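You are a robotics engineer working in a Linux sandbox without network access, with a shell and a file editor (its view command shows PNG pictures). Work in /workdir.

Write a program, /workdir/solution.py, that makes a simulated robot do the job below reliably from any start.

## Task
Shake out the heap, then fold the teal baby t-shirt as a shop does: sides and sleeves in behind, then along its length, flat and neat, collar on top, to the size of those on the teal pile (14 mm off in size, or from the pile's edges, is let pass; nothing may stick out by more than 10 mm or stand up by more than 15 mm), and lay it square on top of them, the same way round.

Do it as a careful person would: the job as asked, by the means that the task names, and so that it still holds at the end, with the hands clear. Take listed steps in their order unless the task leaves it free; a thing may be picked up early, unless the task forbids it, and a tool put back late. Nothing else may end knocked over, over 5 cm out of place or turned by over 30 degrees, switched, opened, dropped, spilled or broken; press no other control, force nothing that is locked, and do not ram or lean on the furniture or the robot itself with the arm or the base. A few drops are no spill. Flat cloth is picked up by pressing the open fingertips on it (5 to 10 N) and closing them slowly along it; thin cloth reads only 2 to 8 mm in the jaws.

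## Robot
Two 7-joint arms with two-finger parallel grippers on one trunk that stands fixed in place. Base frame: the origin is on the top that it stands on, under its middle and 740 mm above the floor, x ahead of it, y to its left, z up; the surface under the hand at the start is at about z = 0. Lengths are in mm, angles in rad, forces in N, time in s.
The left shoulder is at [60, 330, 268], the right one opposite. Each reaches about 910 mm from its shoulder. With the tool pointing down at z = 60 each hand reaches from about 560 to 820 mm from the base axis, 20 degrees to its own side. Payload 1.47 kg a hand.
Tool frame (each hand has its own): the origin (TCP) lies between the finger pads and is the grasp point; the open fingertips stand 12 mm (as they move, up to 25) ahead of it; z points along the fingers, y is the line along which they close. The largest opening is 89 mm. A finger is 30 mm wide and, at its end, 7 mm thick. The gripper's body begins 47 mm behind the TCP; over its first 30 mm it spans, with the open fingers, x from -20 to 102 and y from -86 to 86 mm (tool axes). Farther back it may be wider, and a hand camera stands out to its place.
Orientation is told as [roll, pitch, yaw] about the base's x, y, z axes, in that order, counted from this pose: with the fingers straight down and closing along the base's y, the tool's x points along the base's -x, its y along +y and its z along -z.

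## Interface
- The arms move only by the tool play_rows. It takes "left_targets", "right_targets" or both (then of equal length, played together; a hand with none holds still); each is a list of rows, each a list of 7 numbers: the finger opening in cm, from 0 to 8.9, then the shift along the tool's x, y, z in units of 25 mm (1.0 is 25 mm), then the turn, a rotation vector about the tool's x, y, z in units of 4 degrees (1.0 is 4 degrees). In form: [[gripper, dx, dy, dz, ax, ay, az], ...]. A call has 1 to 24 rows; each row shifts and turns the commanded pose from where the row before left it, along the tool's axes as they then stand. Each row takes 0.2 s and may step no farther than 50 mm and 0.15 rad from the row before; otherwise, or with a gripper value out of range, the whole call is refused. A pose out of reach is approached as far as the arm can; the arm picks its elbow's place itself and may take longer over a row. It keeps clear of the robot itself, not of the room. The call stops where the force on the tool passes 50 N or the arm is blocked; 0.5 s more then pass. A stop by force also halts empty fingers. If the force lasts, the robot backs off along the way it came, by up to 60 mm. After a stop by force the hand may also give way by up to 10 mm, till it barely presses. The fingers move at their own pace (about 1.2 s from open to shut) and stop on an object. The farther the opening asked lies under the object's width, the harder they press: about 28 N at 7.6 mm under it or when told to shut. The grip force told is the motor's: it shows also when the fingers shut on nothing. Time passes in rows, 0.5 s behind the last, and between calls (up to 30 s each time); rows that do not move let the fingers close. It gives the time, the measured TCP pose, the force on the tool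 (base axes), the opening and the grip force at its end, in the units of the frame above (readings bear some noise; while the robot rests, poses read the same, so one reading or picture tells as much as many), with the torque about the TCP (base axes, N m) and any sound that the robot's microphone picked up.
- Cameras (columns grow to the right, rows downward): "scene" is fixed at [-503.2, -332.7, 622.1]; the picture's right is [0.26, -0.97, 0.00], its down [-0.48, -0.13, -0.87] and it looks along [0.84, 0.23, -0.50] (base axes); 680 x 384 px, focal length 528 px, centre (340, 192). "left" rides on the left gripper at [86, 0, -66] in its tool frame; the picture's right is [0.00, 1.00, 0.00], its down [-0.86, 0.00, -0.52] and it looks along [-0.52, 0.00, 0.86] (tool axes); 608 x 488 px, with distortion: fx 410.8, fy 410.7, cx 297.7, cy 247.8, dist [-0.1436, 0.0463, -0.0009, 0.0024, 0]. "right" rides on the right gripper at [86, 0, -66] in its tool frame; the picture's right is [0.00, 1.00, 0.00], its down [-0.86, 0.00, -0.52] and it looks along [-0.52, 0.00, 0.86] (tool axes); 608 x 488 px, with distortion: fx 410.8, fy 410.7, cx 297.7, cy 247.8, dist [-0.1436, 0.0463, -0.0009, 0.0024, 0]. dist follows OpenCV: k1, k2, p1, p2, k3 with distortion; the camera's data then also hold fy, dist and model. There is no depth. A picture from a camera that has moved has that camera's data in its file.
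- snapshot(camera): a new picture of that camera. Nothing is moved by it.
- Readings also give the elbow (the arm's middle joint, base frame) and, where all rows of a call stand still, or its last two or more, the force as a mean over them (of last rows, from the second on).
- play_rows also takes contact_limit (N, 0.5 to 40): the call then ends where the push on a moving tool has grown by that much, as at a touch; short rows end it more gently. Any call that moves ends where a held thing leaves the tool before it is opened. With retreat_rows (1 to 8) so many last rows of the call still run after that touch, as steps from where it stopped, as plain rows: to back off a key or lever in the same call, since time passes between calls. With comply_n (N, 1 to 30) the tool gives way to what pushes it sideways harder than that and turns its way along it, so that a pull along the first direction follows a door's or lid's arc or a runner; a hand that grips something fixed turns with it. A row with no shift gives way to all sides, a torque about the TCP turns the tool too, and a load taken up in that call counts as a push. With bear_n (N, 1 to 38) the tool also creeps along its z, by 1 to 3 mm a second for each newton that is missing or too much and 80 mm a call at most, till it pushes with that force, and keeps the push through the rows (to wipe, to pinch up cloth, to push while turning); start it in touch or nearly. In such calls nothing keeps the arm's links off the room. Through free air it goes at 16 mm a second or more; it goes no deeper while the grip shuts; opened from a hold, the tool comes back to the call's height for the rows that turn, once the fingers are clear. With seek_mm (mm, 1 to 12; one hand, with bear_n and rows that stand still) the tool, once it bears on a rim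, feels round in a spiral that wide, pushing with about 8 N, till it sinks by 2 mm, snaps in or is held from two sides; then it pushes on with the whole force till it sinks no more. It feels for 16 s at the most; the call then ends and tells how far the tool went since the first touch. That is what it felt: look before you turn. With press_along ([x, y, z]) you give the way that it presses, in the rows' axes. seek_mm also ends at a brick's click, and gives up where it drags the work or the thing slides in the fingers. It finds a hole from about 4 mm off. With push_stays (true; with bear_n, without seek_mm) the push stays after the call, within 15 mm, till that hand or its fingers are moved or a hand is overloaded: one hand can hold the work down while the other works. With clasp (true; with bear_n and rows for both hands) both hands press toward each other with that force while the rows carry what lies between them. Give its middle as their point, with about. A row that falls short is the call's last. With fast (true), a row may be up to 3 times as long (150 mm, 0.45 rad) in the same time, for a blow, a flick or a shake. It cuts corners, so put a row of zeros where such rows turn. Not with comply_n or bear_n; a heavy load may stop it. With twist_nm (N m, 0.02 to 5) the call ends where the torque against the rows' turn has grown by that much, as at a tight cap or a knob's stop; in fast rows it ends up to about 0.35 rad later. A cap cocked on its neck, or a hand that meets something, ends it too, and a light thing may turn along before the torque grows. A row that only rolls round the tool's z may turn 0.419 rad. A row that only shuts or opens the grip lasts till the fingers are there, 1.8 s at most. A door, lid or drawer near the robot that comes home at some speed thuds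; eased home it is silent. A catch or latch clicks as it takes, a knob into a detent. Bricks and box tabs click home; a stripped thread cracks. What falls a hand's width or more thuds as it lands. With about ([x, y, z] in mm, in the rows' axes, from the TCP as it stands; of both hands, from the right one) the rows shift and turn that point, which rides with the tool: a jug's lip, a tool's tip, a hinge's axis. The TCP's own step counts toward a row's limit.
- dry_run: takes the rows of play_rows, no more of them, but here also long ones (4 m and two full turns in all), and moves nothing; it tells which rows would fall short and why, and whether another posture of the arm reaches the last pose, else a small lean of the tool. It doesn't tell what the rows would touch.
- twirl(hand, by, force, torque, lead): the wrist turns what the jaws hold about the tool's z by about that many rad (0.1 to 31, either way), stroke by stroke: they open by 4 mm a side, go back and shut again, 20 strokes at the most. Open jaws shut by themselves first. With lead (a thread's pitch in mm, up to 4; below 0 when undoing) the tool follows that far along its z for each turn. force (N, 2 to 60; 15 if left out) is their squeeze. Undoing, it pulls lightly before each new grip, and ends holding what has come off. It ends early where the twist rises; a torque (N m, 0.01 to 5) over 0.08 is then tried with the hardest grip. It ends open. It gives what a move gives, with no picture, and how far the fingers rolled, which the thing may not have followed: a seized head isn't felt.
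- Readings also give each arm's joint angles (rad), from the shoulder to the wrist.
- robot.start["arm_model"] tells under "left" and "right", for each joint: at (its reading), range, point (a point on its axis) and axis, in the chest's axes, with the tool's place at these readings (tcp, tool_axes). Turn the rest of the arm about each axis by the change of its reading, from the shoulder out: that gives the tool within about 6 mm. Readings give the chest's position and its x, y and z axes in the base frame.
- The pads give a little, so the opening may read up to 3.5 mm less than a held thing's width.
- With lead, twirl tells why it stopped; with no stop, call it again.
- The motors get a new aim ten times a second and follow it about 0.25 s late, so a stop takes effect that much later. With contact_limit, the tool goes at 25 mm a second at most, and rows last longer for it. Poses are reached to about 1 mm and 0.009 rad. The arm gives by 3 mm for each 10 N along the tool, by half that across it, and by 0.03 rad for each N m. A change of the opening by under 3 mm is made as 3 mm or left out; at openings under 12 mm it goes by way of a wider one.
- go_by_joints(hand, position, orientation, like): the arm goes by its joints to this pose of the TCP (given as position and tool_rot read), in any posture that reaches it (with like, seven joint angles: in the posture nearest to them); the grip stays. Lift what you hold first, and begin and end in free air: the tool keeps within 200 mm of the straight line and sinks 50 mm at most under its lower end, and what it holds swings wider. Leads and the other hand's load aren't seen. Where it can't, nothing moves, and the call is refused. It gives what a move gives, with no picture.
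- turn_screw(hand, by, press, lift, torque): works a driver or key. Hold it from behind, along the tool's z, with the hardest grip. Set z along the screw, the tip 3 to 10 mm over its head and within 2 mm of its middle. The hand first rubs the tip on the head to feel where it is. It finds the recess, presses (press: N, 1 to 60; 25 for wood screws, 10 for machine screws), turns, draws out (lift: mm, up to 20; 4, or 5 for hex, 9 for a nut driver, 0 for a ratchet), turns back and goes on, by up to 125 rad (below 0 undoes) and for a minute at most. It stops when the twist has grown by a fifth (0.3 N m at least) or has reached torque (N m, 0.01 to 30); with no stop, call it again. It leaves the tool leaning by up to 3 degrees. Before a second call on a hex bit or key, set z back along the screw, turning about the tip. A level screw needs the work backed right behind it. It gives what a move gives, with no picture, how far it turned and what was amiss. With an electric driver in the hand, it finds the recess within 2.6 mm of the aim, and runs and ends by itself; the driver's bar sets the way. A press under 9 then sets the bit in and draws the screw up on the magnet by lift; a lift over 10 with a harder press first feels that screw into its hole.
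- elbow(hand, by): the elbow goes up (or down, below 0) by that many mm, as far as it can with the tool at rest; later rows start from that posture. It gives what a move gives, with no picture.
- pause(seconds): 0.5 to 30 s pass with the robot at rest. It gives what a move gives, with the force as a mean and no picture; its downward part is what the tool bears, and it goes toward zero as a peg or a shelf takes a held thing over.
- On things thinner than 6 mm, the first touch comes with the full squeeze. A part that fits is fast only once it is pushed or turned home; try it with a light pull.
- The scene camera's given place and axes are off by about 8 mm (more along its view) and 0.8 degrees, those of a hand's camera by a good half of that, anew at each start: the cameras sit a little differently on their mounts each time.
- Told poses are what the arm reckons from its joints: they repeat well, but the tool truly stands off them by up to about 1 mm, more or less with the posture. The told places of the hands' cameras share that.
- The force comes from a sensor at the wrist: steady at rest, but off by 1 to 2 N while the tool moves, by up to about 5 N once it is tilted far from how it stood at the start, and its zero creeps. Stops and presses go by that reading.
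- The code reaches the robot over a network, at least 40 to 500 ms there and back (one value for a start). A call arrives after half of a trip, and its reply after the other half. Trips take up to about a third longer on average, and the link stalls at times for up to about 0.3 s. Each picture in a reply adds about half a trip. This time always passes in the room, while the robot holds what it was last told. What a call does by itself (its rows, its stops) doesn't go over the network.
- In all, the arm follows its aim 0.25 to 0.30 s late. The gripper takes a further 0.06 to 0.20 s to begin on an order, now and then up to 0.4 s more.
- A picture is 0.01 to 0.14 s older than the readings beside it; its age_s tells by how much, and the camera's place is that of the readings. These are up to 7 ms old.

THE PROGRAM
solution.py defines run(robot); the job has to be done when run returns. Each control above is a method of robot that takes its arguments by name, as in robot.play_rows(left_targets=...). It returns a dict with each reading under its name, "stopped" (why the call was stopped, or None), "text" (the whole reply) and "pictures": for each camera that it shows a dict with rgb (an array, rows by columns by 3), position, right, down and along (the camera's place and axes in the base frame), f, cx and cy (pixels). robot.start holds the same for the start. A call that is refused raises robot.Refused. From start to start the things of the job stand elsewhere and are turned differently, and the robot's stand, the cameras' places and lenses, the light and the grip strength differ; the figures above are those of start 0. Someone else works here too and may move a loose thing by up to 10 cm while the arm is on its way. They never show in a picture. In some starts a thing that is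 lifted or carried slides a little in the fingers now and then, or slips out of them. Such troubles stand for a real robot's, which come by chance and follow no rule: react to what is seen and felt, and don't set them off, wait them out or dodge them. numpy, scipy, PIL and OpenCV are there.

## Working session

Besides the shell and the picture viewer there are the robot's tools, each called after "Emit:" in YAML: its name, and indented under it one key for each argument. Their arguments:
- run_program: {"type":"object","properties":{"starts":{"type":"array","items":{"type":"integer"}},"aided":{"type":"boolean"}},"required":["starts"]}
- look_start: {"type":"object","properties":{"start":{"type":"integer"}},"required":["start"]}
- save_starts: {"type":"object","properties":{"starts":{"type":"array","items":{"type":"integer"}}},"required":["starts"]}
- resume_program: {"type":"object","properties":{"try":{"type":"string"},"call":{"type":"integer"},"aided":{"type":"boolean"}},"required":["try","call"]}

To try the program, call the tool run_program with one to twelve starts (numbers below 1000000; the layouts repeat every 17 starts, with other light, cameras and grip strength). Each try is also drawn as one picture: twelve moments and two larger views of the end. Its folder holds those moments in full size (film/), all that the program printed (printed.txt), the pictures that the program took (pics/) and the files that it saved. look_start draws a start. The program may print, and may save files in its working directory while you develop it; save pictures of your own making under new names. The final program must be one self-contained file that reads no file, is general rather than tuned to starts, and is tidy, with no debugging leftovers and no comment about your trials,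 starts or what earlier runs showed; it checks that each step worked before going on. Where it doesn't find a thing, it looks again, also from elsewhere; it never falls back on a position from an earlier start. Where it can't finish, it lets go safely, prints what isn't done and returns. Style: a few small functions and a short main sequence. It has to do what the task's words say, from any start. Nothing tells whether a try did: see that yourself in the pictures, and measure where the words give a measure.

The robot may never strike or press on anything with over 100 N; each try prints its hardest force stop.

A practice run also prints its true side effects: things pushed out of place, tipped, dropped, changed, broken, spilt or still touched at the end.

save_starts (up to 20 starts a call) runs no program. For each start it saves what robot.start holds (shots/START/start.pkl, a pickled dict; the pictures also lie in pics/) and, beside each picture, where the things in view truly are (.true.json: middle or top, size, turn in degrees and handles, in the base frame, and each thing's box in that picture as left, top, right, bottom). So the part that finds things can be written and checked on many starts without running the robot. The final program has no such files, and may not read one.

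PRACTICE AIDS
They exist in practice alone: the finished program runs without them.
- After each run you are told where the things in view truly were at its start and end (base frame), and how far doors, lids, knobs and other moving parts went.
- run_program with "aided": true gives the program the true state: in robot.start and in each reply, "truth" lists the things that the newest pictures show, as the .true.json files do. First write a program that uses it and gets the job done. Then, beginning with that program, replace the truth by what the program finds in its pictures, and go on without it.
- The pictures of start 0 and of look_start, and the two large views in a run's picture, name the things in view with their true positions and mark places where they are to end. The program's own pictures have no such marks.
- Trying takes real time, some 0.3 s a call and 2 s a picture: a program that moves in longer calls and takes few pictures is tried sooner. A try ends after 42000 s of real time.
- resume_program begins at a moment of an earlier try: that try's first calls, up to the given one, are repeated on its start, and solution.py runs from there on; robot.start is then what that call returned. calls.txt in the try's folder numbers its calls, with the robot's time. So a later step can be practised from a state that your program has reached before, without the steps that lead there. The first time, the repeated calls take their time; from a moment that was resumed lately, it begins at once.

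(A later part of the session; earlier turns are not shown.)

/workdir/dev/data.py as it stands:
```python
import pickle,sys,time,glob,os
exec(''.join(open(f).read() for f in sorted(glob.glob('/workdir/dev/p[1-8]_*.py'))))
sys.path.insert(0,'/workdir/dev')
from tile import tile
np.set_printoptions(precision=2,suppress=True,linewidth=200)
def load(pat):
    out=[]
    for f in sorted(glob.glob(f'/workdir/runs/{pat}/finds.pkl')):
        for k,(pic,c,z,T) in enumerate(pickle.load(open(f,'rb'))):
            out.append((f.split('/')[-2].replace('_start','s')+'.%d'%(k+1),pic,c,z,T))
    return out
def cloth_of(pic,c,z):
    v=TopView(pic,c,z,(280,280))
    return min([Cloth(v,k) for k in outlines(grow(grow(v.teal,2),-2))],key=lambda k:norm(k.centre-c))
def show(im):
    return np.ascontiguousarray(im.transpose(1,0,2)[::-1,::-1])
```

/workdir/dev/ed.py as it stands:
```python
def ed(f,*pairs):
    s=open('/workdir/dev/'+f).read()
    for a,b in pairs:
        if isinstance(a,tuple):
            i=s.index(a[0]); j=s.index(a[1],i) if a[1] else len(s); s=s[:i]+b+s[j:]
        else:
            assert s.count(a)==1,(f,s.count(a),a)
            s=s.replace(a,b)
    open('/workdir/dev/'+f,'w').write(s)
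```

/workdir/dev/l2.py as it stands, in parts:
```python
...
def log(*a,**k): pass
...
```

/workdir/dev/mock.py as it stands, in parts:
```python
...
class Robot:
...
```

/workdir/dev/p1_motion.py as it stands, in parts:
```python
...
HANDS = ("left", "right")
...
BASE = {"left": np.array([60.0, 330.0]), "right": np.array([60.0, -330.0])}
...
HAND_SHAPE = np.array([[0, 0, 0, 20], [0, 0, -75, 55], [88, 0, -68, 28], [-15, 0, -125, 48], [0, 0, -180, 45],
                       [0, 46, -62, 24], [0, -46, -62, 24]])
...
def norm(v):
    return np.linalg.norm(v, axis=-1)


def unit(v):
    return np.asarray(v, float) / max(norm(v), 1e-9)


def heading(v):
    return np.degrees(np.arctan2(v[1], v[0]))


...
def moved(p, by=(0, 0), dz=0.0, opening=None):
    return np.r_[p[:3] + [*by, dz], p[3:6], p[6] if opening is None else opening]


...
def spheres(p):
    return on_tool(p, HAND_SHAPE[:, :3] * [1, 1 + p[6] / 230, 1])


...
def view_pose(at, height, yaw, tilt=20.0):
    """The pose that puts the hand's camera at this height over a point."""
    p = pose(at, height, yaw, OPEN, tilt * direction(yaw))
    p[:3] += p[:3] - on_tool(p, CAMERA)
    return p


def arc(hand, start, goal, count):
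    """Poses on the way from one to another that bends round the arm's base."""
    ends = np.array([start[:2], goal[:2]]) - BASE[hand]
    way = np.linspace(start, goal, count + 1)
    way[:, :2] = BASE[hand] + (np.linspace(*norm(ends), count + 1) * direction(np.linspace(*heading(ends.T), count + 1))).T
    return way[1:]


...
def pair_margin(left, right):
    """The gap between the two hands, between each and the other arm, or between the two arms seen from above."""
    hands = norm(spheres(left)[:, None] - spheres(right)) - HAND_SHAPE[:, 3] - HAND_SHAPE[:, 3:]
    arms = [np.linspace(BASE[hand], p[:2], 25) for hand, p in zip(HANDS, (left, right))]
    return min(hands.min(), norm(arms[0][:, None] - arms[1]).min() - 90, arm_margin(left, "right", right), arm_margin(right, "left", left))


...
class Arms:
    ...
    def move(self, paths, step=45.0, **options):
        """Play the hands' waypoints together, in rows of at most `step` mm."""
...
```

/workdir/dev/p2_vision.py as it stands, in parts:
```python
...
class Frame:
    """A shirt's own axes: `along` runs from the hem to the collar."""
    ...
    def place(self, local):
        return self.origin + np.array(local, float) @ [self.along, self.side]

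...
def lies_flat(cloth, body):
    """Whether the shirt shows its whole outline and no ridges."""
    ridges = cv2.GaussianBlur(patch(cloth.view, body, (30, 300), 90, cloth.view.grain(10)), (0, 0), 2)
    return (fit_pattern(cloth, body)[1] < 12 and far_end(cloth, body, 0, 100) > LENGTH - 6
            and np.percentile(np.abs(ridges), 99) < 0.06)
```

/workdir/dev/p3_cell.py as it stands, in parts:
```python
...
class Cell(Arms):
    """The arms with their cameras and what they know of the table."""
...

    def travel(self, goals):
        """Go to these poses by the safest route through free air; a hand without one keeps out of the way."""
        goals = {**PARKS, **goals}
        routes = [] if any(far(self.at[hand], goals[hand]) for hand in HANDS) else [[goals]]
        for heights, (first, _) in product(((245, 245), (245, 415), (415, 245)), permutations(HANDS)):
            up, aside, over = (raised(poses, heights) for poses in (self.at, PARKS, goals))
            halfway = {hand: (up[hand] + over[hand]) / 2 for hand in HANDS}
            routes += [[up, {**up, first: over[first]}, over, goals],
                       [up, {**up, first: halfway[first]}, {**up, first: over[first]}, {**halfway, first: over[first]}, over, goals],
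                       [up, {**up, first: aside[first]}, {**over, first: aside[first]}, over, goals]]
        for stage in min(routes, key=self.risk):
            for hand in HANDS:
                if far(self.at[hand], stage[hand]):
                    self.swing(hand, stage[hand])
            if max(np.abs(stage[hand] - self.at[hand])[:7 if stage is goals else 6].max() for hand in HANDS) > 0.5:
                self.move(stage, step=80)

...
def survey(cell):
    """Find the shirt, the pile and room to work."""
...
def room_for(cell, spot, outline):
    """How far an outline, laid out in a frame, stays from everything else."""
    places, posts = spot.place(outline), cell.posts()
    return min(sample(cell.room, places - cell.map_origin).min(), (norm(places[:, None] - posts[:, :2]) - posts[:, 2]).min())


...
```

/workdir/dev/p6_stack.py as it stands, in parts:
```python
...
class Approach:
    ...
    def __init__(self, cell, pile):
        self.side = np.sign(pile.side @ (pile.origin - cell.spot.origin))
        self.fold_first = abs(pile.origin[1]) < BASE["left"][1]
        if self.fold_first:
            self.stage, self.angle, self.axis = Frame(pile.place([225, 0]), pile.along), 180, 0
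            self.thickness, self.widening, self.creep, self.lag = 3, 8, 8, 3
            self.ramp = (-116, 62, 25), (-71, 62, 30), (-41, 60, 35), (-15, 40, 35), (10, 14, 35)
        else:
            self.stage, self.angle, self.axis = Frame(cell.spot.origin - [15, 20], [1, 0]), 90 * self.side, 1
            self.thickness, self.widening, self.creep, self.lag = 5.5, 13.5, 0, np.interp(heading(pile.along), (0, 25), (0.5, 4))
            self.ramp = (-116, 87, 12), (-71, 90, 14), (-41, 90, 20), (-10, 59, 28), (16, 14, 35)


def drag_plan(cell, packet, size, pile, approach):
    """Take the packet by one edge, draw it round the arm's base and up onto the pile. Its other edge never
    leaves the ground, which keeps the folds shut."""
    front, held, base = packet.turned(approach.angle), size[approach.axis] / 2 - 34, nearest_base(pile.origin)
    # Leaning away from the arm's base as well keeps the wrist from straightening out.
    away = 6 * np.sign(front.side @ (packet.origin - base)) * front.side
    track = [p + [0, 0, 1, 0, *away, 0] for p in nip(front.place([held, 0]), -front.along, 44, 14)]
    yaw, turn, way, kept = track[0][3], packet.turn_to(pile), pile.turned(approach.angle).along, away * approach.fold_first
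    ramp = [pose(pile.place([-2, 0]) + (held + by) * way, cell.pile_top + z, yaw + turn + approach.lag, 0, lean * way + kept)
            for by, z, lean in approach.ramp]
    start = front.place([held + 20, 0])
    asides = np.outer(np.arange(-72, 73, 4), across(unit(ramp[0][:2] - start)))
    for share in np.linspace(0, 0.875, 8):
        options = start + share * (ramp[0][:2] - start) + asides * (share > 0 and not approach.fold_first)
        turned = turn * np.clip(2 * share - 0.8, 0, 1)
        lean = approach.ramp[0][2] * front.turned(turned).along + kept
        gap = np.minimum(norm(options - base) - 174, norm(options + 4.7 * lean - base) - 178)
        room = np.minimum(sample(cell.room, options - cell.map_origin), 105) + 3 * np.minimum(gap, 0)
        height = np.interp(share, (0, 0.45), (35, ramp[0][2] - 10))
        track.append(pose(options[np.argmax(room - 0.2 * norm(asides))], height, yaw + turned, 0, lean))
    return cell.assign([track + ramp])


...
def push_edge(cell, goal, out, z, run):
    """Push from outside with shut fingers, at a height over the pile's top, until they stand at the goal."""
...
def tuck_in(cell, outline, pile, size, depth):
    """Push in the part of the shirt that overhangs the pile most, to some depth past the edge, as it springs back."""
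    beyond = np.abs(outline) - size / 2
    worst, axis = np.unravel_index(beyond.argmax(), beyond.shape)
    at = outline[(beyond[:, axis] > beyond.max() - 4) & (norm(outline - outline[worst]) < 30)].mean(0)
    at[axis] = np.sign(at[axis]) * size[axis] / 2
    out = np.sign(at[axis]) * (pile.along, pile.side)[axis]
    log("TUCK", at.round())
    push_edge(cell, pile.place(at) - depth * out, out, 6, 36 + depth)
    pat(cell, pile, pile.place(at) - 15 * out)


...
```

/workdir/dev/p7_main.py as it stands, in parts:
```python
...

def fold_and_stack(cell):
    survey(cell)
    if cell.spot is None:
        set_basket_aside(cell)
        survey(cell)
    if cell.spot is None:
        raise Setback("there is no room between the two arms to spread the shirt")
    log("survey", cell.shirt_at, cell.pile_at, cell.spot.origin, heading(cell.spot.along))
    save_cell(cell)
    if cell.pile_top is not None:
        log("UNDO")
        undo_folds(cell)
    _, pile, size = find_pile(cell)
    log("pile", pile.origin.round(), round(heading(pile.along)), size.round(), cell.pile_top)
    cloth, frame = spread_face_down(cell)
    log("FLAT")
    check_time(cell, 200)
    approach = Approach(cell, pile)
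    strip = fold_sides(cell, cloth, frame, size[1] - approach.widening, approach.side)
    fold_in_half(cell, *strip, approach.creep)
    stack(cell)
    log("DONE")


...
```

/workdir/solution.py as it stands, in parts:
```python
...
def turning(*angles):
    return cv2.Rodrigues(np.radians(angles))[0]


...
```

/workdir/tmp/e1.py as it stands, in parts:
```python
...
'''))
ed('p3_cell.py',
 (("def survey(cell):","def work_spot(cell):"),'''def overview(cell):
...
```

```bash
cd /workdir && cat dev/p4_unfold.py
```

```text
# ---------------------------------------------------------------- shaking out

def grip(at, yaw, opening, slide, z=0.5):
    """The open and the shut pose of a pinch that slides a little as it closes."""
    return [pose(at, z, yaw, opening), pose(at + slide, z, yaw)]


def nip(at, way, opening, lean=0.0, z=0.5):
    """The open and the shut pose of a grip on an edge: one finger stands on `at`, the other comes along `way` to meet it.
    With a lean, the moving finger (or, below 0, the standing one) is the lower one and stays at z."""
    return [pose(at - way * width / 2, z + (width / 2 + 4) * np.sin(np.radians(abs(lean))), heading(way) + 90, width, -lean * way)
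            for width in (opening, 0)]


def shake(cell, hands):
    flicks = [(55, 30), (-55, 30)] * 2 + [(0, 70), (0, -50)] * 2 + [(0, 0)] * 3
    cell.move({hand: [moved(cell.at[hand], (dx, 0), dz) for dx, dz in flicks] for hand in hands}, step=145)


def lift_and_lay(cell, plan, shaken=True):
    """Each track holds the grip, three poses on the way up, and the way down onto the table."""
    cell.pinch(plan)
    cell.carry(plan, last=5)
    if shaken:
        shake(cell, plan)
    cell.carry(plan, first=5)
    track = next(iter(plan.values()))
    cell.release(plan, 22 * unit(track[-1, :2] - track[-2, :2]))
    cell.shirt_at = cell.spot.origin


def one_hand_plan(cell, grasp):
    """Hang the shirt from one grip and draw it out to the left: a tip of it then lies at its right end."""
    at, z, yaw = grasp[1][:2], grasp[1][2], grasp[1][3]
    middle, start, end = cell.spot.place([[0, 0], [0, -165], [0, 185]])
    lift = grasp + [pose(at, z + 75, yaw), pose(at + 45 * unit(middle - at), 275 + 3 * z, yaw)]
    choices = [[lift + [pose(over, z, turned) for over, z in ((middle, 415), (start, 375), (start, 340), (end, 10))]]
               for turned in yaw + wrap(270 - yaw) + np.array([0, 180, -180])]
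    return cell.assign(choices[0]) or cell.assign(*choices[1:])


def one_tip_plan(cell, cloth, skip, near=None):
    """Take the most promising tip that is within reach, or the one nearest to a point."""
    def promise(corner):
        at = cloth.outline[corner[0]]
        stitched = np.take(cloth.stitched, corner[0] + np.arange(-20, 21), mode="wrap").mean()
        return 100 * stitched + corner[2] / 2 + norm(at - cloth.centre) if near is None else -norm(at - near)

    tips = sorted(cloth.corners(), key=promise, reverse=True)
    for i, inward, _ in tips[skip % 3 * (near is None):] + tips:
        at = cloth.outline[i] + 16 * inward
        plan = one_hand_plan(cell, grip(at, heading(inward), 36, 8 * unit(cloth.centre - at)))
        if plan:
            return plan


def two_hand_plan(cell, places, slides, drop, span, start, end):
    """Tracks that lay out what hangs `drop` mm below two grips, between two distances along the work spot."""
    choices, middle = [], places.mean(0)
    turn = wrap(heading(cell.spot.side) - heading(places[1] - places[0]), 180)
    for inset, skew in product((0, 10, 20), (0, 15, 35, -35)):
        first, last = (cell.spot.place([x - np.sign(x) * inset / 2, 0]) for x in (start, end))
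        top = 0.1 * cell.spot.origin + 0.9 * last
        way = [(top, drop + 60), (cell.spot.origin, drop + 100), (first, drop + 60), (first, drop + 22), (last, 6.5)]
        choices.append([])
        for place, slide in zip(places, slides):
            aside = span / 2 * direction(heading(place - middle) + turn)
            yaw = heading(middle - place) - skew * np.sign(aside[1])
            choices[-1].append(grip(place, yaw, 30, slide) + [pose(place + 0.7 * (top - middle), 0.67 * drop, yaw)]
                               + [pose(at + aside, z, yaw + turn) for at, z in way])
    return cell.assign(*choices)


def two_tips_plan(cell, cloth, apart):
    tips = cloth.farthest_tips(apart)
    places = np.array([at + 13 * unit(cloth.points[norm(cloth.points - at) < 40].mean(0) - at) for at in tips])
    slides, span = [8 * unit(cloth.centre - at) for at in places], norm(places[1] - places[0])
    return two_hand_plan(cell, places, slides, 213.5, span, -172, 68) if span > 200 else None


def hem_plan(cell, cloth, frame):
    """Lift the shirt by its hem and draw it toward the robot again."""
    places = cloth.nearest(frame.place([[-20, 146], [-20, -146]])) + 13 * np.outer([-1, 1], frame.side) + 3 * frame.along
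    return two_hand_plan(cell, places, [15 * frame.along] * 2, 293.5, HEM - 26, 170, -150)


def collar_plan(cell, neck, body):
    """Turn back the shoulders, which have flopped onto the shirt; the fingers skim over the layers under them."""
    return cell.assign(*[[fold_track(neck.place([39, side]), body.place([end, side]), 40, 7, arch=1.0, z=5.2, lean=1.5)
                          for side in (77, -77)] for end in range(313, 272, -8)])


def next_step(cell, cloth, done, attempt):
    """The name and the plan of the first step that suits what shows of the shirt and the steps done, and has room."""
    body, misfit = fit_body(cloth)
    shaped = misfit < 12
    hem = cloth.stitched_edge(HEM - 40, HEM + 25) if not shaped else None if cloth.face_up else body
    neck = hem is body and flopped_collar(cloth, body)
    cuff = cloth.stitched_edge(50, 95) if len(done) > 1 else None
    sleeve = body.place([250, -230 if cloth.face_up else 230]) if shaped else cuff and cuff.origin + 0.2 * (cuff.origin - cloth.centre)
    steps = (("collar", 2, neck, lambda: collar_plan(cell, neck, body)),
             ("hem", 2, hem, lambda: hem_plan(cell, cloth, hem)),
             ("two tips", 3, not shaped and done[-1] in ("one tip", "collar"), lambda: two_tips_plan(cell, cloth, 0)),
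             ("across", 3, not shaped and done[-1] in ("two tips", "across"), lambda: two_tips_plan(cell, cloth, 150)),
             ("one tip", 2, True, lambda: one_tip_plan(cell, cloth, attempt, sleeve)))
    for name, most, suits, planner in steps:
        plan = suits and done.count(name) < most and planner()
        if plan:
            return name, plan
    raise Setback("there is no room to lift the shirt")


def spread_face_down(cell):
    """Shake the shirt out until it lies flat with its print underneath and its hem toward the robot."""
    done = ["nothing"]
    for attempt in range(16):
        cloth = cell.find_shirt()
        body, misfit = fit_body(cloth)
        log("sleeves", np.abs(np.percentile(body.local(cloth.outline)[:, 1], [0, 100])).round(), round(misfit), round(fit_pattern(cloth, body)[1]), "hem", body.origin.round(), round(heading(body.along)), "UP" * cloth.face_up)
        if misfit < 12 and not cloth.face_up and lies_flat(cloth, body):
            return cloth, fit_pattern(cloth, body)[0]
        check_time(cell)
        name, plan = next_step(cell, cloth, done, attempt)
        log("WAY", name)
        done = [name] if name == "one tip" else done + [name]
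        try:
            if name == "collar":
                fold_over(cell, plan, body.along, least=0)
            else:
                lift_and_lay(cell, plan, shaken=name != "hem")
        except Setback as trouble:
            print(f"Spreading goes on after a setback: {trouble}.")
            log("  SETBACK", trouble)
            done.append("failed")
            cell.let_go()
    raise Setback("the shirt would not spread out flat")
```

```bash
cd /workdir && cat dev/l2.py; cat > dev/t_slv.py <<'E'
import sys,glob,re,pickle
sys.path.insert(0,'/workdir')
import numpy as np
from scipy.ndimage import map_coordinates
for d in sorted(glob.glob('runs/06[34]_start*')):
    try: c=pickle.load(open(d+'/cell.pkl','rb'))
    except Exception as e: continue
    room=c['room'].astype(float); org=np.array([260-380,-100-720])
    L=open(d+'/log.txt').read().split('\n')
    for i,l in enumerate(L):
        if l.startswith('FLAT'):
            m=re.search(r'hem \[\s*(\S+)\s+(\S+)\s*\] (-?\d+)',L[i-1]); o=np.array([float(m[1]),float(m[2])]); a=np.radians(float(m[3]))
            al=np.array([np.cos(a),np.sin(a)]); sd=np.array([-al[1],al[0]])
            r=[round(float(map_coordinates(room,(o+245*al+s*sd-org)[::-1,None],order=1)[0])) for s in (-230,230)]
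            ls=[]
            for k in L[i+1:]:
                if k.startswith(('strip','ROUND')): break
                if 'assign least' in k: ls.append(k.split()[2])
            print(d[5:],int(d.split('start')[1])%17,o,m[3],r,ls)
E
python3 dev/t_slv.py
```

```text
import sys,glob,os,json
exec(''.join(open(f).read() for f in sorted(glob.glob('/workdir/dev/p[1-7]_*.py'))))
np.set_printoptions(precision=1,suppress=True,linewidth=200)
sys.path.insert(0,'/workdir/dev')
import mock
from mock import loadpic,pics
def log(*a,**k): pass
def show(im): return np.ascontiguousarray(im.transpose(1,0,2)[::-1,::-1])
def surveyed(run='056_start376',first=0):
    cell=Cell(mock.Robot(2,pics(run)[first:]))
    try: survey(cell)
    except Setback as e: print(e)
    return cell
check_time=truth_now=judge=draw_relief=save_cell=lambda *a:None
TRUTH={}
063_start459 0 [91.  2.] 0 [44, 90] ['10', '16']
063_start459 0 [91. -4.] 0 [38, 94] ['4', '6']
063_start460 1 [94.  1.] 0 [42, 83] ['10', '12']
063_start461 2 [140. -14.] 9 [1, 30] ['18', '18']
063_start462 3 [90.  2.] -1 [43, 93] ['8', '5']
063_start462 3 [89. -0.] -1 [42, 94] []
063_start463 4 [86.  4.] -1 [46, 95] ['10', '7']
063_start463 4 [89. -7.] 0 [36, 97] ['7', '11']
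063_start465 6 [91.  3.] 0 [43, 91] ['13', '12']
063_start467 8 [88.  1.] 0 [47, 97] ['9', '7']
063_start470 11 [82. -6.] 0 [43, 100] ['13', '11']
063_start474 15 [80.  0.] 0 [48, 100] ['11', '10']
063_start474 15 [88. -0.] 0 [43, 93] ['9', '12']
063_start478 2 [150.  -5.] 11 [17, 28] ['22', '-4']
063_start495 2 [145.  -7.] 10 [11, 35] ['18', '-1']
063_start512 2 [161. -11.] 9 [17, 17] ['-4', '-10']
063_start512 2 [150.  -5.] 10 [28, 24] ['22', '12']
064_start476 0 [91.  5.] 0 [47, 85] ['17', '7']
064_start479 3 [90.  2.] 0 [45, 90] ['7', '10']
064_start529 2 [145. -11.] 11 [11, 35] ['31', '8']
064_start546 2 [158. -32.] 16 [8, 50] ['4', '9']
064_start563 2 [173.  40.] -1 [10, -38] ['7', '-28', '-17']
064_start563 2 [140.  27.] 7 [33, 16] ['19', '-1', '9']
064_start580 2 [146.  -5.] 9 [10, 31] ['25', '15']
```

Emit:
save_starts:
  starts: [563,546,529,580]

```text
shots/563: start.pkl, pics/000_scene.true.json, pics/000_right.true.json, pics/000_left.true.json
shots/546: start.pkl, pics/000_scene.true.json, pics/000_right.true.json, pics/000_left.true.json
shots/529: start.pkl, pics/000_scene.true.json, pics/000_right.true.json, pics/000_left.true.json
shots/580: start.pkl, pics/000_scene.true.json, pics/000_right.true.json, pics/000_left.true.json
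```

```bash
cd /workdir && cat dev/t_arm.py | head -40
```

```text
exec(open('/workdir/dev/data.py').read())
import re,ast
res=[]
for f in sorted(glob.glob('/workdir/runs/03[2-9]_*/log.txt')):
    at=dict(PARKS); bad=False
    for l in open(f):
        if 'SETBACK' in l and 'would meet' in l:
            bad=True
            for h in HANDS:
                pos=ast.literal_eval(re.search(h+r'_position: (\[.*?\])',l)[1]); rot=ast.literal_eval(re.search(h+r'_tool_rot: (\[.*?\])',l)[1]); w=float(re.search(h+r'_gripper_width: ([\d.]+)',l)[1])
                p=pose(pos,pos[2],np.degrees(rot[2]),w); p[:3]+=np.array(pos)-on_tool(p); at[h]=p
            print('BAD',f[14:26],re.search(r'would meet [a-z ]+',l)[0],round(arm_margin(at['left'],'right',at['right'])),round(arm_margin(at['right'],'left',at['left'])),round(pair_margin(at['left'],at['right'])))
            break
        if l.startswith('  mv swing'):
            m=re.match(r'  mv swing (\w+) (\[.*?\])',l); at[m[1]]=np.array(ast.literal_eval(m[2]),float)
        elif l.startswith('  mv t'):
            for h,c in re.findall(r'([lr]) cmd(\[.*?\])',l): at['left' if h=='l' else 'right']=np.array(ast.literal_eval(c),float)
        else: continue
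        res.append((min(arm_margin(at['left'],'right',at['right']),arm_margin(at['right'],'left',at['left'])),f[14:26],at['left'].round().tolist(),at['right'].round().tolist()))
res.sort()
for r in res[:14]: print(round(r[0]),*r[1:])
print(len(res),[round(res[i][0]) for i in (20,50,100,200)])
```

```bash
cd /workdir && cat > dev/t_fk.py <<'E'
import pickle,numpy as np
from scipy.spatial.transform import Rotation as R
np.set_printoptions(precision=2,suppress=True,linewidth=200)
def load(n): return pickle.load(open(f'/workdir/shots/{n}/start.pkl','rb'))
def fk(s,h,q):
    m=s['arm_model'][h]; J=m['joints']; p=np.array(m['tcp'],float); A=np.array(m['tool_axes'],float)
    for j,qq in list(zip(J,q))[::-1]:
        r=R.from_rotvec(np.array(j['axis'])*(qq-j['at'])); p=r.apply(p-j['point'])+j['point']; A=r.apply(A)
    return p+[0,0,268],A
if __name__=='__main__':
    for n in (2,529,546,563,580):
        s=load(n); print(n,s['left_position'],s['right_position'],s['right_joint angles'])
    s=load(563); print(s['arm_model']['right'].keys())
    q0=np.array(s['right_joint angles']); q1=np.array([-1.1,-0.9,0,2.2,0.3,1.6,-1.1])
    for t in np.linspace(0,1,11):
        q=q0+t*(q1-q0); print(round(t,1),q,fk(s,'right',q)[0])
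E
python3 dev/t_fk.py
```

```text
2 [266.2, 411.5, 265.1] [462.0, 34.8, 275.1] [0.644, 0.223, 0.105, 1.628, -0.023, 1.29, -2.386]
529 [379.1, 403.1, 357.0] [385.8, 66.9, 326.9] [0.791, 0.119, 0.099, 1.614, -0.012, 1.408, -2.25]
546 [316.5, 470.1, 372.1] [462.9, 0.3, 356.7] [0.492, 0.162, 0.22, 1.478, -0.035, 1.506, -2.429]
563 [434.1, 471.0, 304.1] [525.6, 18.7, 265.2] [0.354, 0.389, 0.368, 1.454, -0.14, 1.325, -2.412]
580 [372.0, 506.2, 301.0] [462.5, 15.4, 365.5] [0.637, 0.201, 0.084, 1.4, -0.016, 1.543, -2.421]
dict_keys(['at', 'range', 'point', 'axis', 'slides', 'tcp', 'tool_axes'])Traceback (most recent call last):
  File "/workdir/dev/t_fk.py", line 16, in <module>
    q=q0+t*(q1-q0); print(round(t,1),q,fk(s,'right',q)[0])
                                       ~~^^^^^^^^^^^^^
  File "/workdir/dev/t_fk.py", line 6, in fk
    m=s['arm_model'][h]; J=m['joints']; p=np.array(m['tcp'],float); A=np.array(m['tool_axes'],float)
                           ~^^^^^^^^^^
KeyError: 'joints'
```

```bash
cd /workdir && mkdir -p dev/old/v18b && cp dev/p[1-7]_*.py dev/old/v18b/ && PYTHONPATH=/workdir/dev python3 - <<'E'
from ed import ed
ed('p3_cell.py',
("""    def travel(self, goals):""",
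'''    def draw_in(self):
        """Bring the hands straight toward their bases and up, where they can swing without meeting anything."""
        out = {hand: at[:2] - BASE[hand] for hand, at in self.at.items()}
        self.move({hand: moved(at, min(0, 330 - norm(out[hand])) * unit(out[hand]), max(0, 330 - at[2])) for hand, at in self.at.items()})

    def travel(self, goals):'''))
ed('p4_unfold.py',
("""        if misfit < 12 and not cloth.face_up and lies_flat(cloth, body):""",
"""        if misfit < 12 and not cloth.face_up and lies_flat(cloth, body) and room_for(cell, body, [[245, 230], [245, -230]]) > -10:"""),
("""lies flat with its print underneath and its hem toward the robot.""","""lies flat with its print underneath, its hem toward the robot and its sleeves free."""))
ed('p6_stack.py',
("""    push_edge(cell, pile.place(at) - depth * out, out, 6, 36 + depth)""","""    push_edge(cell, pile.place(at) - depth * out, out, 6, depth + beyond.max() + 18)"""),
("""Frame(pile.place([225, 0]), pile.along), 180, 0""","""Frame(pile.place([237, 0]), pile.along), 180, 0"""),
("""self.creep, self.lag = 3, 8, 8, 3""","""self.creep, self.lag = 3, 8, 8, np.poly1d([0.7, 1])"""),
("""self.creep, self.lag = 5.5, 13.5, 0, np.interp(heading(pile.along), (0, 25), (0.5, 4))""",
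 """self.creep = 5.5, 13.5, 0
            self.lag = np.poly1d([np.interp(heading(pile.along), (0, 25), (0.5, 4))])"""),
("""yaw + turn + approach.lag, 0""","""yaw + turn + approach.lag(turn), 0"""))
ed('p7_main.py',
("""def fold_and_stack(cell):
    survey(cell)""","""def fold_and_stack(cell):
    if cell.room is None:
        cell.draw_in()
    survey(cell)"""))
E
grep -n "lag" dev/p6_stack.py; cat dev/p2_vision.py
```

```text
22:    (distance, height, lean). On the way it widens, its top layer creeps back and it lags in turning."""
29:            self.thickness, self.widening, self.creep, self.lag = 3, 8, 8, np.poly1d([0.7, 1])
34:            self.lag = np.poly1d([np.interp(heading(pile.along), (0, 25), (0.5, 4))])
46:    ramp = [pose(pile.place([-2, 0]) + (held + by) * way, cell.pile_top + z, yaw + turn + approach.lag(turn), 0, lean * way + kept)


# ---------------------------------------------------------------- seeing

def project(picture, points):
    """Pixel places of points in the base frame."""
    rays = (points - np.float32(picture["position"])) @ np.float32(camera_axes(picture))
    x, y = rays[..., 0] / rays[..., 2], rays[..., 1] / rays[..., 2]
    k1, k2, p1, p2, _ = np.float32(picture["dist"])
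    r2 = x * x + y * y
    scale = np.where((rays[..., 2] > 1) & (r2 < 1.5), 1 + k1 * r2 + k2 * r2 * r2, 1e3)
    u = picture["cx"] + picture["f"] * (x * scale + 2 * p1 * x * y + p2 * (r2 + 2 * x * x))
    v = picture["cy"] + picture["fy"] * (y * scale + 2 * p2 * x * y + p1 * (r2 + 2 * y * y))
    return u.astype(np.float32), v.astype(np.float32)


def camera_axes(picture):
    return np.array([picture[name] for name in ("right", "down", "along")]).T


def remounted(picture, error):
    """The picture with its camera shifted and turned by `error`, given in the camera's axes."""
    axes = camera_axes(picture)
    right, down, along = (axes @ Rotation.from_rotvec(error[3:], degrees=True).as_matrix()).T
    return dict(picture, position=picture["position"] + axes @ error[:3], right=right, down=down, along=along)


class TopView:
    """A picture redrawn on the level z, one pixel to the mm: pixel = (x, y) - origin."""

    def __init__(self, picture, centre, z=2.0, half=(330, 330)):
        self.picture, self.origin, self.level = picture, np.round(centre[:2]) - half, z
        axes = [np.float32(first + np.arange(2 * h)) for first, h in zip(self.origin, half)]
        u, v = project(picture, np.concatenate(np.meshgrid(*axes, np.float32(z)), axis=2))
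        rgb = np.ascontiguousarray(picture["rgb"])
        self.rgb = cv2.remap(rgb, u, v, cv2.INTER_LINEAR)
        fingers = cv2.blur(rgb.max(2), (5, 5)) < 55
        fingers[:rgb.shape[0] * 2 // 3] = False
        clear = ~grow(opened(fingers, 5), 6)
        self.seen = grow(cv2.remap(clear.astype(np.uint8), u, v, cv2.INTER_NEAREST), -2)
        smooth = cv2.GaussianBlur(self.rgb.astype(np.float32), (0, 0), 1.2)
        self.light = smooth.mean(2)
        red, green, blue = np.moveaxis(smooth / (3 * self.light[..., None] + 15), 2, 0)
        self.yellowness = (red + green) / 2 - blue
        wood = self.seen & (self.yellowness > 0.07)
        self.greenness = green - red - (np.median((green - red)[wood]) if wood.any() else -0.07)
        self.tint = self.yellowness - (np.median(self.yellowness[wood]) if wood.any() else 0.12)
        self.teal = self.seen & (self.greenness > 0.095) & (green > red + 0.015)

    def grain(self, scale=6):
        """Local contrast, free of shading."""
        level = np.log(self.light + 10)
        return level - cv2.GaussianBlur(level, (0, 0), scale)

    def rough(self):
        return cv2.blur(np.abs(self.grain()), (13, 13)) > 0.05

    def bare_table(self):
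        return opened(self.seen & (self.greenness < 0.04) & (self.yellowness > 0.04) & ~self.rough(), 8)

    def raised(self, mask, z):
        """Where the lines of sight onto a mask pass through the level z."""
        *foot, height = self.picture["position"] - [*self.origin, 0]
        shrink = cv2.getRotationMatrix2D(tuple(foot), 0, 1 - z / height)
        return cv2.warpAffine(mask.astype(np.uint8), shrink, mask.shape[::-1]) > 0


def grow(mask, by):
    """Widen a mask by some mm, or shrink it if `by` is negative."""
    disc = cv2.getStructuringElement(cv2.MORPH_ELLIPSE, (2 * abs(by) + 1,) * 2)
    return (cv2.dilate if by > 0 else cv2.erode)(mask.astype(np.uint8), disc) > 0


def opened(mask, by):
    return grow(grow(mask, -by), by)


def outlines(mask, least=6000):
    found = cv2.findContours(mask.astype(np.uint8), cv2.RETR_EXTERNAL, cv2.CHAIN_APPROX_NONE)[0]
    return sorted((c[:, 0] for c in found if cv2.contourArea(c) > least), key=cv2.contourArea, reverse=True)


def filled(polygon, shape):
    return cv2.fillPoly(np.zeros(shape, np.uint8), [np.round(polygon).astype(np.int32)], 1) > 0


def depth_map(mask):
    """How far each pixel lies outside a mask (negative: inside)."""
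    return distance_transform_edt(~mask) - distance_transform_edt(mask)


def sample(image, places):
    x, y = np.moveaxis(np.round(places).astype(int), -1, 0)
    return image[np.clip(y, 0, image.shape[0] - 1), np.clip(x, 0, image.shape[1] - 1)]


def mount_error(pictures, centre):
    """Find how a hand's camera sits on its mount, so that the table agrees in all its pictures."""
    error = np.zeros(6)
    for _ in range(2):
        views = [TopView(remounted(p, error), centre, 0) for p in pictures]
        layers = [(v.grain(), grow(v.bare_table(), -26)) for v in views]
        pairs = [(a, b, matches(*layers[a], *layers[b])) for a in range(len(views)) for b in range(a)]
        pairs = [(views[a].picture, views[b].picture, m + np.tile(views[0].origin, 2)) for a, b, m in pairs if len(m)]

        def misfit(change):
            gaps = [landing(a, m[:, :2], change) - landing(b, m[:, 2:], change) for a, b, m in pairs]
            return np.concatenate([g.ravel() for g in gaps] + [(error + change) / np.repeat([4, 0.5], 3)])

        error = error + least_squares(misfit, np.zeros(6), loss="cauchy").x
    return error


def matches(first, first_ok, second, second_ok, size=24, reach=22):
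    """Places (x1, y1, x2, y2) at which the same patch of wood shows in two top views."""
    found, edge = [], size + reach
    for y, x in np.argwhere((first_ok & second_ok)[edge:-edge:20, edge:-edge:20]) * 20 + edge:
        score = cv2.matchTemplate(second[y - edge:y + edge, x - edge:x + edge],
                                  first[y - size:y + size, x - size:x + size], cv2.TM_CCOEFF_NORMED)
        _, best, _, (dx, dy) = cv2.minMaxLoc(score)
        if best > 0.45:
            found.append([x, y, x + dx - reach, y + dy - reach])
    return np.array(found, float)


def landing(picture, places, change):
    """Where the rays through these places on the table land once the camera is remounted."""
    moved = remounted(picture, change)
    rays = (np.c_[places, np.zeros(len(places))] - picture["position"]) @ camera_axes(picture) @ camera_axes(moved).T
    return (moved["position"] - rays * moved["position"][2] / rays[:, 2:])[:, :2]


class Cloth:
    """The silhouette of one piece of teal cloth in a top view."""

    def __init__(self, view, contour):
        hull = filled(cv2.convexHull(contour)[:, 0], view.seen.shape)
        printed = opened(hull & view.seen & ~view.teal & (np.abs(view.tint) > 0.055), 2)
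        contour = outlines(grow(grow(filled(contour, hull.shape) | printed, 2), -2), 0)[0]
        self.view, self.mask = view, filled(contour, hull.shape)
        self.whole = not (grow(self.mask, 3) & ~view.seen).any()
        self.area = self.mask.sum()
        self.points = np.argwhere(self.mask)[::7, ::-1] + view.origin
        self.centre = self.points.mean(0)
        self.yellow = np.argwhere(self.mask & (view.tint > 0.045))[:, ::-1] + view.origin
        self.face_up = len(self.yellow) > 150
        loop = contour[::1 if cv2.contourArea(contour, True) > 0 else -1] + view.origin
        run = np.cumsum(norm(loop - np.roll(loop, 1, 0)))
        self.outline = np.array([np.interp(np.arange(0, run[-1], 2.0), run, c) for c in loop.T]).T
        self.stitched = self.stitching() > 0.03

    def corners(self, arm=15):
        """Convex corners as (place on the outline, inward direction, turn), the sharpest first."""
        before = self.outline - np.roll(self.outline, arm, 0)
        after = np.roll(self.outline, -arm, 0) - self.outline
        turn = wrap(heading(after.T) - heading(before.T))
        peak = (turn == maximum_filter1d(turn, 2 * arm - 5, mode="wrap")) & (turn > 35)
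        order = sorted(np.flatnonzero(peak), key=lambda i: -turn[i])
        return [(i, unit(unit(after[i]) - unit(before[i])), turn[i]) for i in order]

    def stitching(self):
        """For each place on the outline, how clearly a stitched line runs a finger's width inside it."""
        smooth = gaussian_filter1d(self.outline, 5, axis=0, mode="wrap")
        ahead = np.roll(smooth, -5, 0) - np.roll(smooth, 5, 0)
        inward = (across(ahead.T) / norm(ahead)).T
        places = smooth[:, None] + inward[:, None] * np.arange(4, 29)[:, None] - self.view.origin
        shade = gaussian_filter1d(map_coordinates(self.view.grain(), places.T[::-1], order=1), 6, mode="wrap")
        return (np.minimum(shade[:-10], shade[10:]) - shade[5:-5]).max(0)

    def stitched_edge(self, shortest, longest):
        """The axes at the middle of a straight, stitched edge of some length, if there is one."""
        for (a, *_), (b, *_) in permutations(self.corners(), 2):
            stitched, edge = np.roll(self.stitched, -a)[:(b - a) % len(self.outline)], self.outline[b] - self.outline[a]
            if shortest < norm(edge) <= 2 * len(stitched) < min(longest, 1.1 * norm(edge)) and stitched.mean() > 0.65:
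                return Frame(self.outline[a] + edge / 2, across(edge))

    def farthest_tips(self, apart=0):
        """The two points that lie farthest from each other, among those that are at least `apart` in x."""
        gaps = self.outline[:, None] - self.outline
        return self.outline[list(divmod((norm(gaps) * (np.abs(gaps[..., 0]) >= apart)).argmax(), len(gaps)))]

    def nearest(self, places):
        """The points of the outline that lie nearest to some places."""
        return self.outline[norm(self.outline - np.array(places)[:, None]).argmin(1)]


class Relief:
    """The height of the surface round a point: the level at which two pictures, taken apart in y, agree."""

    def __init__(self, pictures, centre, floor):
        self.pictures, self.origin = pictures, np.round(centre) - 130
        levels, scores = floor + np.arange(-9, 63, 1.5), []
        for z in levels:
            views = [TopView(p, centre, z, (130, 130)) for p in pictures]
            first, second = (np.gradient(view.grain(3), axis=0).clip(-0.008, 0.008) * grow(view.seen, -8) for view in views)
            both, *own = (cv2.GaussianBlur(a, (0, 0), 4) for a in (first * second, first ** 2, second ** 2))
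            scores.append(both / np.sqrt(own[0] * own[1] + 1e-12))
        self.height, self.sure = levels[np.argmax(scores, 0)], opened(np.max(scores, 0) > 0.6, 5)

    def within(self, frame, size):
        """The measured points (x, y, z) inside a rectangle."""
        points = np.c_[np.argwhere(self.sure)[:, ::-1] + self.origin, self.height[self.sure]]
        points = points[(np.abs(frame.local(points[:, :2])) < np.divide(size, 2)).all(1)]
        if len(points) < 500:
            raise Setback("the pile's height cannot be seen")
        return points


class Frame:
    """A shirt's own axes: `along` runs from the hem to the collar."""

    def __init__(self, origin, along):
        self.origin, self.along, self.side = np.array(origin, float), unit(along), across(unit(along))

    def place(self, local):
        return self.origin + np.array(local, float) @ [self.along, self.side]

    def local(self, place):
        return (place - self.origin) @ np.transpose([self.along, self.side])

    def turned(self, angle):
        return Frame(self.origin, direction(heading(self.along) + angle))

    def turn_to(self, other):
        return wrap(heading(other.along) - heading(self.along))


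def fit_pattern(cloth, guess, length=LENGTH, folded=0):
    """Fit the shirt's outline up to some length, without its sleeves and a folded side, to a silhouette.
    Gives the axes at the middle of the hem, and how far the outline is off."""
    depth = depth_map(cloth.mask)
    rim = np.concatenate([np.linspace(a, b, int(norm(b - a) / 6), False)
                          for a, b in zip(PATTERN, np.roll(PATTERN, -1, 0))])
    rim = rim[(rim[:, 0] <= length) & (np.abs(rim[:, 1]) < 131) & (folded * rim[:, 1] < 55)]

    def gaps(fit):
        places = Frame(fit[:2], direction(fit[2])).place(rim) - cloth.view.origin
        return map_coordinates(depth, places.T[::-1], order=1, mode="nearest")

    fit = least_squares(gaps, [*guess.origin, heading(guess.along)], loss="soft_l1", f_scale=3).x
    return Frame(fit[:2], direction(fit[2])), np.percentile(np.abs(gaps(fit)), 92)


def fit_body(cloth):
    """Fit the part below the armpits, with the hem toward the robot."""
    return fit_pattern(cloth, Frame([np.percentile(cloth.points[:, 0], 2), cloth.centre[1]], [1, 0]), 170)


def box(cloth, along):
    """The axes at the middle of the rectangle that a folded shirt fills, and its length and width."""
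    angle = cv2.minAreaRect(cloth.outline.astype(np.float32))[2]
    frame = Frame(cloth.centre, direction(heading(along) + wrap(angle - heading(along), 90)))
    stations = np.linspace(-45, 45, 7)
    slope = np.polyfit(stations, [np.mean(edges(cloth, frame, at)) for at in stations], 1)[0]
    frame = Frame(cloth.centre, frame.along + slope * frame.side)
    local = frame.local(cloth.outline)
    low, high = np.median([edges(cloth, frame, at) for at in stations], axis=0)
    first, last = np.percentile(local[:, 0], [3, 99])
    return Frame(frame.place([(first + last) / 2, (low + high) / 2]), frame.along), np.array([last - first, high - low])


def edges(cloth, frame, at):
    """Where the cloth ends on either side, at this distance along the frame."""
    local = frame.local(cloth.outline)
    sides = local[np.abs(local[:, 0] - at) < 5, 1]
    if not len(sides):
        raise Setback("the shirt is not where it should be")
    return sides.min(), sides.max()


def print_direction(cloth):
    """From the bee's body to its wings, which is the way to the collar."""
    view = cloth.view
    pale = (view.greenness < np.median(view.greenness[cloth.mask]) - 0.05) & (view.light > 1.1 * np.median(view.light[cloth.mask]))
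    wings = np.argwhere(opened(grow(cloth.mask, -8) & pale & (view.tint < -0.06), 3))[:, ::-1] + view.origin
    if not cloth.face_up or len(wings) < 50:
        raise Setback("the print is not to be seen")
    return unit(wings.mean(0) - cloth.yellow.mean(0))


def patch(view, frame, along, side, layer=None):
    """The grain, or another layer, of a top view between two distances along a frame and to both its sides."""
    matrix = np.c_[frame.along, frame.side, frame.place([along[0], -side]) - view.origin]
    return cv2.warpAffine(view.grain() if layer is None else layer, matrix, (round(along[1] - along[0]), 2 * side),
                          flags=cv2.WARP_INVERSE_MAP | cv2.INTER_LINEAR)


def recognise(face, view, guess, reach=110, layer=None):
    """The axes at the middle of the patch `face` where it shows in a top view, and how well it matches."""
    best, found, (side, along) = 0, guess, np.array(face.shape) // 2 + reach
    layer = view.grain() if layer is None else layer
    for frame in map(guess.turned, range(-30, 31)):
        scores = cv2.matchTemplate(patch(view, frame, (-along, along), side, layer), face, cv2.TM_CCOEFF_NORMED)
        _, score, _, at = cv2.minMaxLoc(scores)
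        if score > best:
            best, found = score, Frame(frame.place(np.subtract(at, reach)), frame.along)
    return found, best


def far_end(cloth, frame, side, width):
    """How far the cloth reaches along a frame, in a band beside its middle line."""
    local = frame.local(cloth.outline)
    return np.median(np.sort(local[np.abs(local[:, 1] - side) < width / 2, 0])[-int(0.45 * width):])


def flopped_collar(cloth, body):
    """The axes at the neck, if the shoulders have flopped onto the shirt so that the collar's seams show on it."""
    seams = [np.multiply(line, [1, side]) + [10, 100] for line in COLLAR_SEAMS for side in (1, -1)]
    face = -cv2.GaussianBlur(cv2.polylines(np.zeros((200, 80), np.float32), seams, False, 1.0, 2), (0, 0), 2)
    length = far_end(cloth, body, 0, 100)
    found, likeness = recognise(face, cloth.view, Frame(body.place([2 * length - 300, 0]), body.along), 50)
    return Frame(found.place([-30, 0]), found.along) if length < 275 and likeness > 0.28 else None


def lies_flat(cloth, body):
    """Whether the shirt shows its whole outline and no ridges."""
    ridges = cv2.GaussianBlur(patch(cloth.view, body, (30, 300), 90, cloth.view.grain(10)), (0, 0), 2)
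    return (fit_pattern(cloth, body)[1] < 12 and far_end(cloth, body, 0, 100) > LENGTH - 6
            and np.percentile(np.abs(ridges), 99) < 0.06)
```

```bash
cd /workdir && PYTHONPATH=/workdir/dev python3 - <<'E'
from ed import ed
ed('p6_stack.py',
("""np.poly1d([0.7, 1])""","""(0.7, 1)"""),
("""self.creep = 5.5, 13.5, 0
            self.lag = np.poly1d([np.interp(heading(pile.along), (0, 25), (0.5, 4))])""",
"""self.creep, self.lag = 5.5, 13.5, 0, (0, np.interp(heading(pile.along), (0, 25), (0.5, 4)))"""),
("""approach.lag(turn), 0""","""np.polyval(approach.lag, turn), 0"""),
("""its top layer creeps back and it lags in turning.\"\"\"""","""its top layer creeps back, and it lags by (a share of
    its turn, an angle).\"\"\""""))
E
cat dev/final.sh; dev/final.sh; wc solution.py; grep -n "log(\|truth\|TRUTH\|judge\|check_time\|save_cell\|draw_relief\|open(\|pickle\|traceback\|imwrite" solution.py; python3 -m pyflakes solution.py 2>&1 | head; awk 'length>150' solution.py | wc -l; sed -n 1,40p dev/mock.py
```

```text
#!/bin/bash
# final.sh -> tidy solution.py
cd /workdir/dev; cat p[1-8]_*.py | grep -vE '^\s*(log|truth_now|judge|draw_relief|check_time|save_cell)\(' > ../solution.py; python3 names.py; wc -l ../solution.py
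1382 ../solution.py
 1382  8800 69347 solution.py
297:        level = np.log(self.light + 10)
python3.13: No module named pyflakes
0
"""Kinematic stand-in that replays saved pictures: python3 mock.py <survey run> <picture files...>"""
import sys,os,glob,pickle,json,runpy,cv2,numpy as np
from scipy.spatial.transform import Rotation as Ro
os.makedirs('/workdir/tmp/mock',exist_ok=True); os.chdir('/workdir/tmp/mock')
def loadpic(f):
    j=json.load(open(f[:-4]+'.json')); p={k:(np.array(v) if isinstance(v,list) else v) for k,v in j.items()}
    p['rgb']=cv2.imread(f)[...,::-1]; return p
def pics(run): return [f for f in sorted(glob.glob(f'/workdir/runs/{run}/pics/*.png')) if not os.path.basename(f).startswith('000') and 'scene' not in f]
D=np.diag([-1.,1,-1])
class Robot:
    class Refused(Exception): pass
    def __init__(s,start,files):
        s.start=pickle.load(open(f'/workdir/shots/{start}/start.pkl','rb')); s.r={k:v for k,v in s.start.items() if k!='pictures'}; s.files=files; s.r['stopped']=None; s.r['text']=''
    def snapshot(s,camera):
        f=s.files.pop(0) if len(s.files)>1 and camera!="scene" else s.files[0]
        return dict(pictures={camera:loadpic(f)})
    def elbow(s,hand,by): return dict(s.r)
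    def go_by_joints(s,hand,position,orientation,like):
        s.r[hand+'_position']=list(position); s.r[hand+'_tool_rot']=list(orientation); s.r['stopped']=None; s.r['time_s']+=2; return dict(s.r)
    def pause(s,seconds): return dict(s.r)
    def play_rows(s,fast=False,contact_limit=None,bear_n=None,**t):
        s.r['stopped']=None
        for k,rows in t.items():
            h=k[:-8]; p=np.array(s.r[h+'_position'],float); R=Ro.from_euler('xyz',s.r[h+'_tool_rot']).as_matrix()@D
            assert 1<=len(rows)<=24
            for w,*v in rows:
                v=np.array(v); m=3 if fast else 1
                assert 0<=w<=8.9 and np.linalg.norm(v[:3])*25<=50*m and np.radians(4*np.linalg.norm(v[3:]))<=0.15*m,(w,v)
                p=p+R@v[:3]*25; R=R@Ro.from_rotvec(v[3:]*4,degrees=True).as_matrix()
            s.r[h+'_position']=p.tolist(); s.r[h+'_tool_rot']=Ro.from_matrix(R@D).as_euler('xyz').tolist(); s.r[h+'_gripper_width']=max(4,w*10)
        if contact_limit: s.r['stopped']='touch, as was asked'
        s.r['time_s']+=0.2*len(rows)+0.7
        return dict(s.r)
if __name__=='__main__':
    files=[]
    for a in sys.argv[2:]:
        run,idx=a.split(':'); P=pics(run)
        for i in idx.split(','):
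            files+=P[int(i.split('~')[0]):int(i.split('~')[1])] if '~' in i else [P[int(i)]]
    G=runpy.run_path('/workdir/solution.py'); g=G['run'].__globals__; fs=g['fold_sides']
```

```bash
cd /workdir && cat > dev/t_draw.py <<'E'
exec(open('/workdir/dev/l2.py').read())
for n in list(range(17))+[529,546,563,580]:
    cell=Cell(mock.Robot(n,[])); a={h:cell.at[h].copy() for h in HANDS}; cell.draw_in()
    pm=[pair_margin(*(a[h]+t*(cell.at[h]-a[h]) for h in HANDS)) for t in np.linspace(0,1,6)]
    xs=[]
    sw=cell.swing
    def swing(h,g):
        xs.append(max((spheres(p)[:,0]+HAND_SHAPE[:,3]).max() for p in arc(h,cell.at[h],g,24))); sw(h,g)
    cell.swing=swing
    b={h:cell.at[h].copy() for h in HANDS}
    cell.travel({hand: view_pose(at, 520, 180) for hand, at in zip(HANDS, ([280, 100], [280, -520]))})
    print(n,b['left'][:4],b['right'][:4],np.round(pm),np.round(xs))
E
python3 dev/t_draw.py; cat dev/t_replay.py | head -30; timeout 500 python3 dev/t_replay.py 064_start479 064_start546 2>&1 | tail -30 | cut -c1-200
```

```text
0 [289.1  92.5 330.    0. ] [ 364.3 -457.7  343.2    0.1] [227. 246. 250. 258. 270. 280.] [347. 420.]
1 [320.1 126.9 330.    0.1] [ 375.2 -427.6  330.     0.1] [267. 287. 308. 319. 326. 329.] [377. 430.]
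2 [266.2 411.5 330.  360. ] [ 304.4 -108.2  330.   359.9] [269. 275. 286. 295. 304. 311.] [378. 431.]
3 [272.1  77.2 330.   -0. ] [ 362.4 -462.1  330.     0. ] [206. 214. 224. 236. 249. 258.] [331. 418.]
4 [279.4  83.5 330.    0.1] [ 335.  -512.4  335.     0.1] [222. 227. 234. 243. 253. 260.] [338. 391.]
5 [275.   79.7 330.    0. ] [ 338.5 -507.   330.     0.1] [214. 219. 226. 236. 247. 255.] [334. 395.]
6 [245.5  57.1 356.8  -0.1] [ 325.5 -423.1  354.3    0. ] [192. 200. 209. 219. 230. 237.] [312. 383.]
7 [288.6  92.  358.4   0. ] [ 341.9 -501.6  330.    -0. ] [243. 248. 253. 261. 269. 276.] [347. 398.]
8 [313.8 119.  330.    0. ] [ 366.7 -451.8  330.    -0. ] [286. 303. 305. 308. 313. 317.] [371. 422.]
9 [283.1  86.8 330.    0. ] [ 346.9 -493.   339.8    0. ] [231. 236. 243. 252. 262. 268.] [341. 403.]
10 [275.4  80.  330.    0. ] [ 332.8 -515.7  330.     0. ] [213. 218. 226. 235. 247. 254.] [334. 389.]
11 [306.1 110.1 330.    0.1] [ 352.2 -483.4  330.     0. ] [283. 281. 283. 288. 295. 302.] [364. 408.]
12 [273.3  78.2 330.   -0.1] [ 351.1 -485.5  351.     0. ] [216. 220. 226. 236. 249. 256.] [332. 407.]
13 [243.8  55.9 359.5   0. ] [ 332.8 -515.8  330.     0. ] [167. 176. 187. 198. 209. 217.] [311. 389.]
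14 [265.4  71.7 330.    0. ] [ 363.2 -460.3  330.     0. ] [194. 201. 212. 225. 240. 249.] [325. 419.]
15 [274.   78.8 330.    0.2] [ 379.1 -401.7  330.     0. ] [172. 199. 227. 247. 258. 266.] [332. 435.]
16 [249.7  60.  359.1   0. ] [ 366.8 -451.6  330.     0. ] [185. 195. 206. 217. 226. 234.] [314. 422.]
529 [379.1 403.1 344.5 360. ] [269.4 -74.9 330.  360.1] [163. 191. 221. 240. 251. 260.] [441. 428.]
546 [316.5 470.1 359.6 360.2] [ 315.2 -120.8  344.2  360. ] [315. 311. 309. 309. 312. 318.] [421. 432.]
563 [368.8 446.4 330.  360. ] [ 324.1 -132.2  330.   360. ] [292. 309. 323. 324. 330. 334.] [444. 433.]
580 [347.3 492.3 330.  359.9] [ 310.4 -115.1  353.   359.9] [297. 294. 294. 297. 302. 308.] [445. 431.]
exec(open('/workdir/dev/l2.py').read())
OUT=[]
def log(*a):
    if str(a[0]).startswith('  assign'): OUT.append((int(a[0].split()[-1]),a[1]))
    elif a[0] in('WAY','FLAT','DONE','SWEEP','TUCK'): OUT.append(a[-1] if a[0]=='WAY' else a[0])
narrow=lambda p: on_tool(p, np.c_[HAND_SHAPE[:,0], np.sign(HAND_SHAPE[:,1])*(20+p[6]/2), HAND_SHAPE[:,2]])
wide=lambda p: on_tool(p, np.c_[HAND_SHAPE[:,0], np.sign(HAND_SHAPE[:,1])*(46+p[6]/5), HAND_SHAPE[:,2]])
for run in sys.argv[1:]:
    R=[]
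    for spheres in (wide,):
        OUT=[]; s=int(run.split('start')[1])%17
        cell=Cell(mock.Robot(s,pics(run)))
        try: fold_and_stack(cell)
        except Exception as e: OUT.append(str(e)[:40])
        R.append(OUT)
    print(run[9:],' '.join(a if isinstance(a,str) else str(a[0])+('' if a[0]==b[0] else '>%s'%b[0])+('' if a[1]==b[1] else '*') for a,b in zip(R[0],R[0])),flush=True)
479 15 one tip 27 two tips 11 collar 11 hem FLAT 7 10 -21 19 2 24 SWEEP 74 18 33 48 TUCK 11 40 34 31 DONE
546 31 one tip 11 two tips 11 collar FLAT 4 9 2 80 10 15 22 33 TUCK -5 41 15 TUCK -7 38 15 TUCK -8 38 TUCK -9 37 the shirt does not lie square on the pil
```

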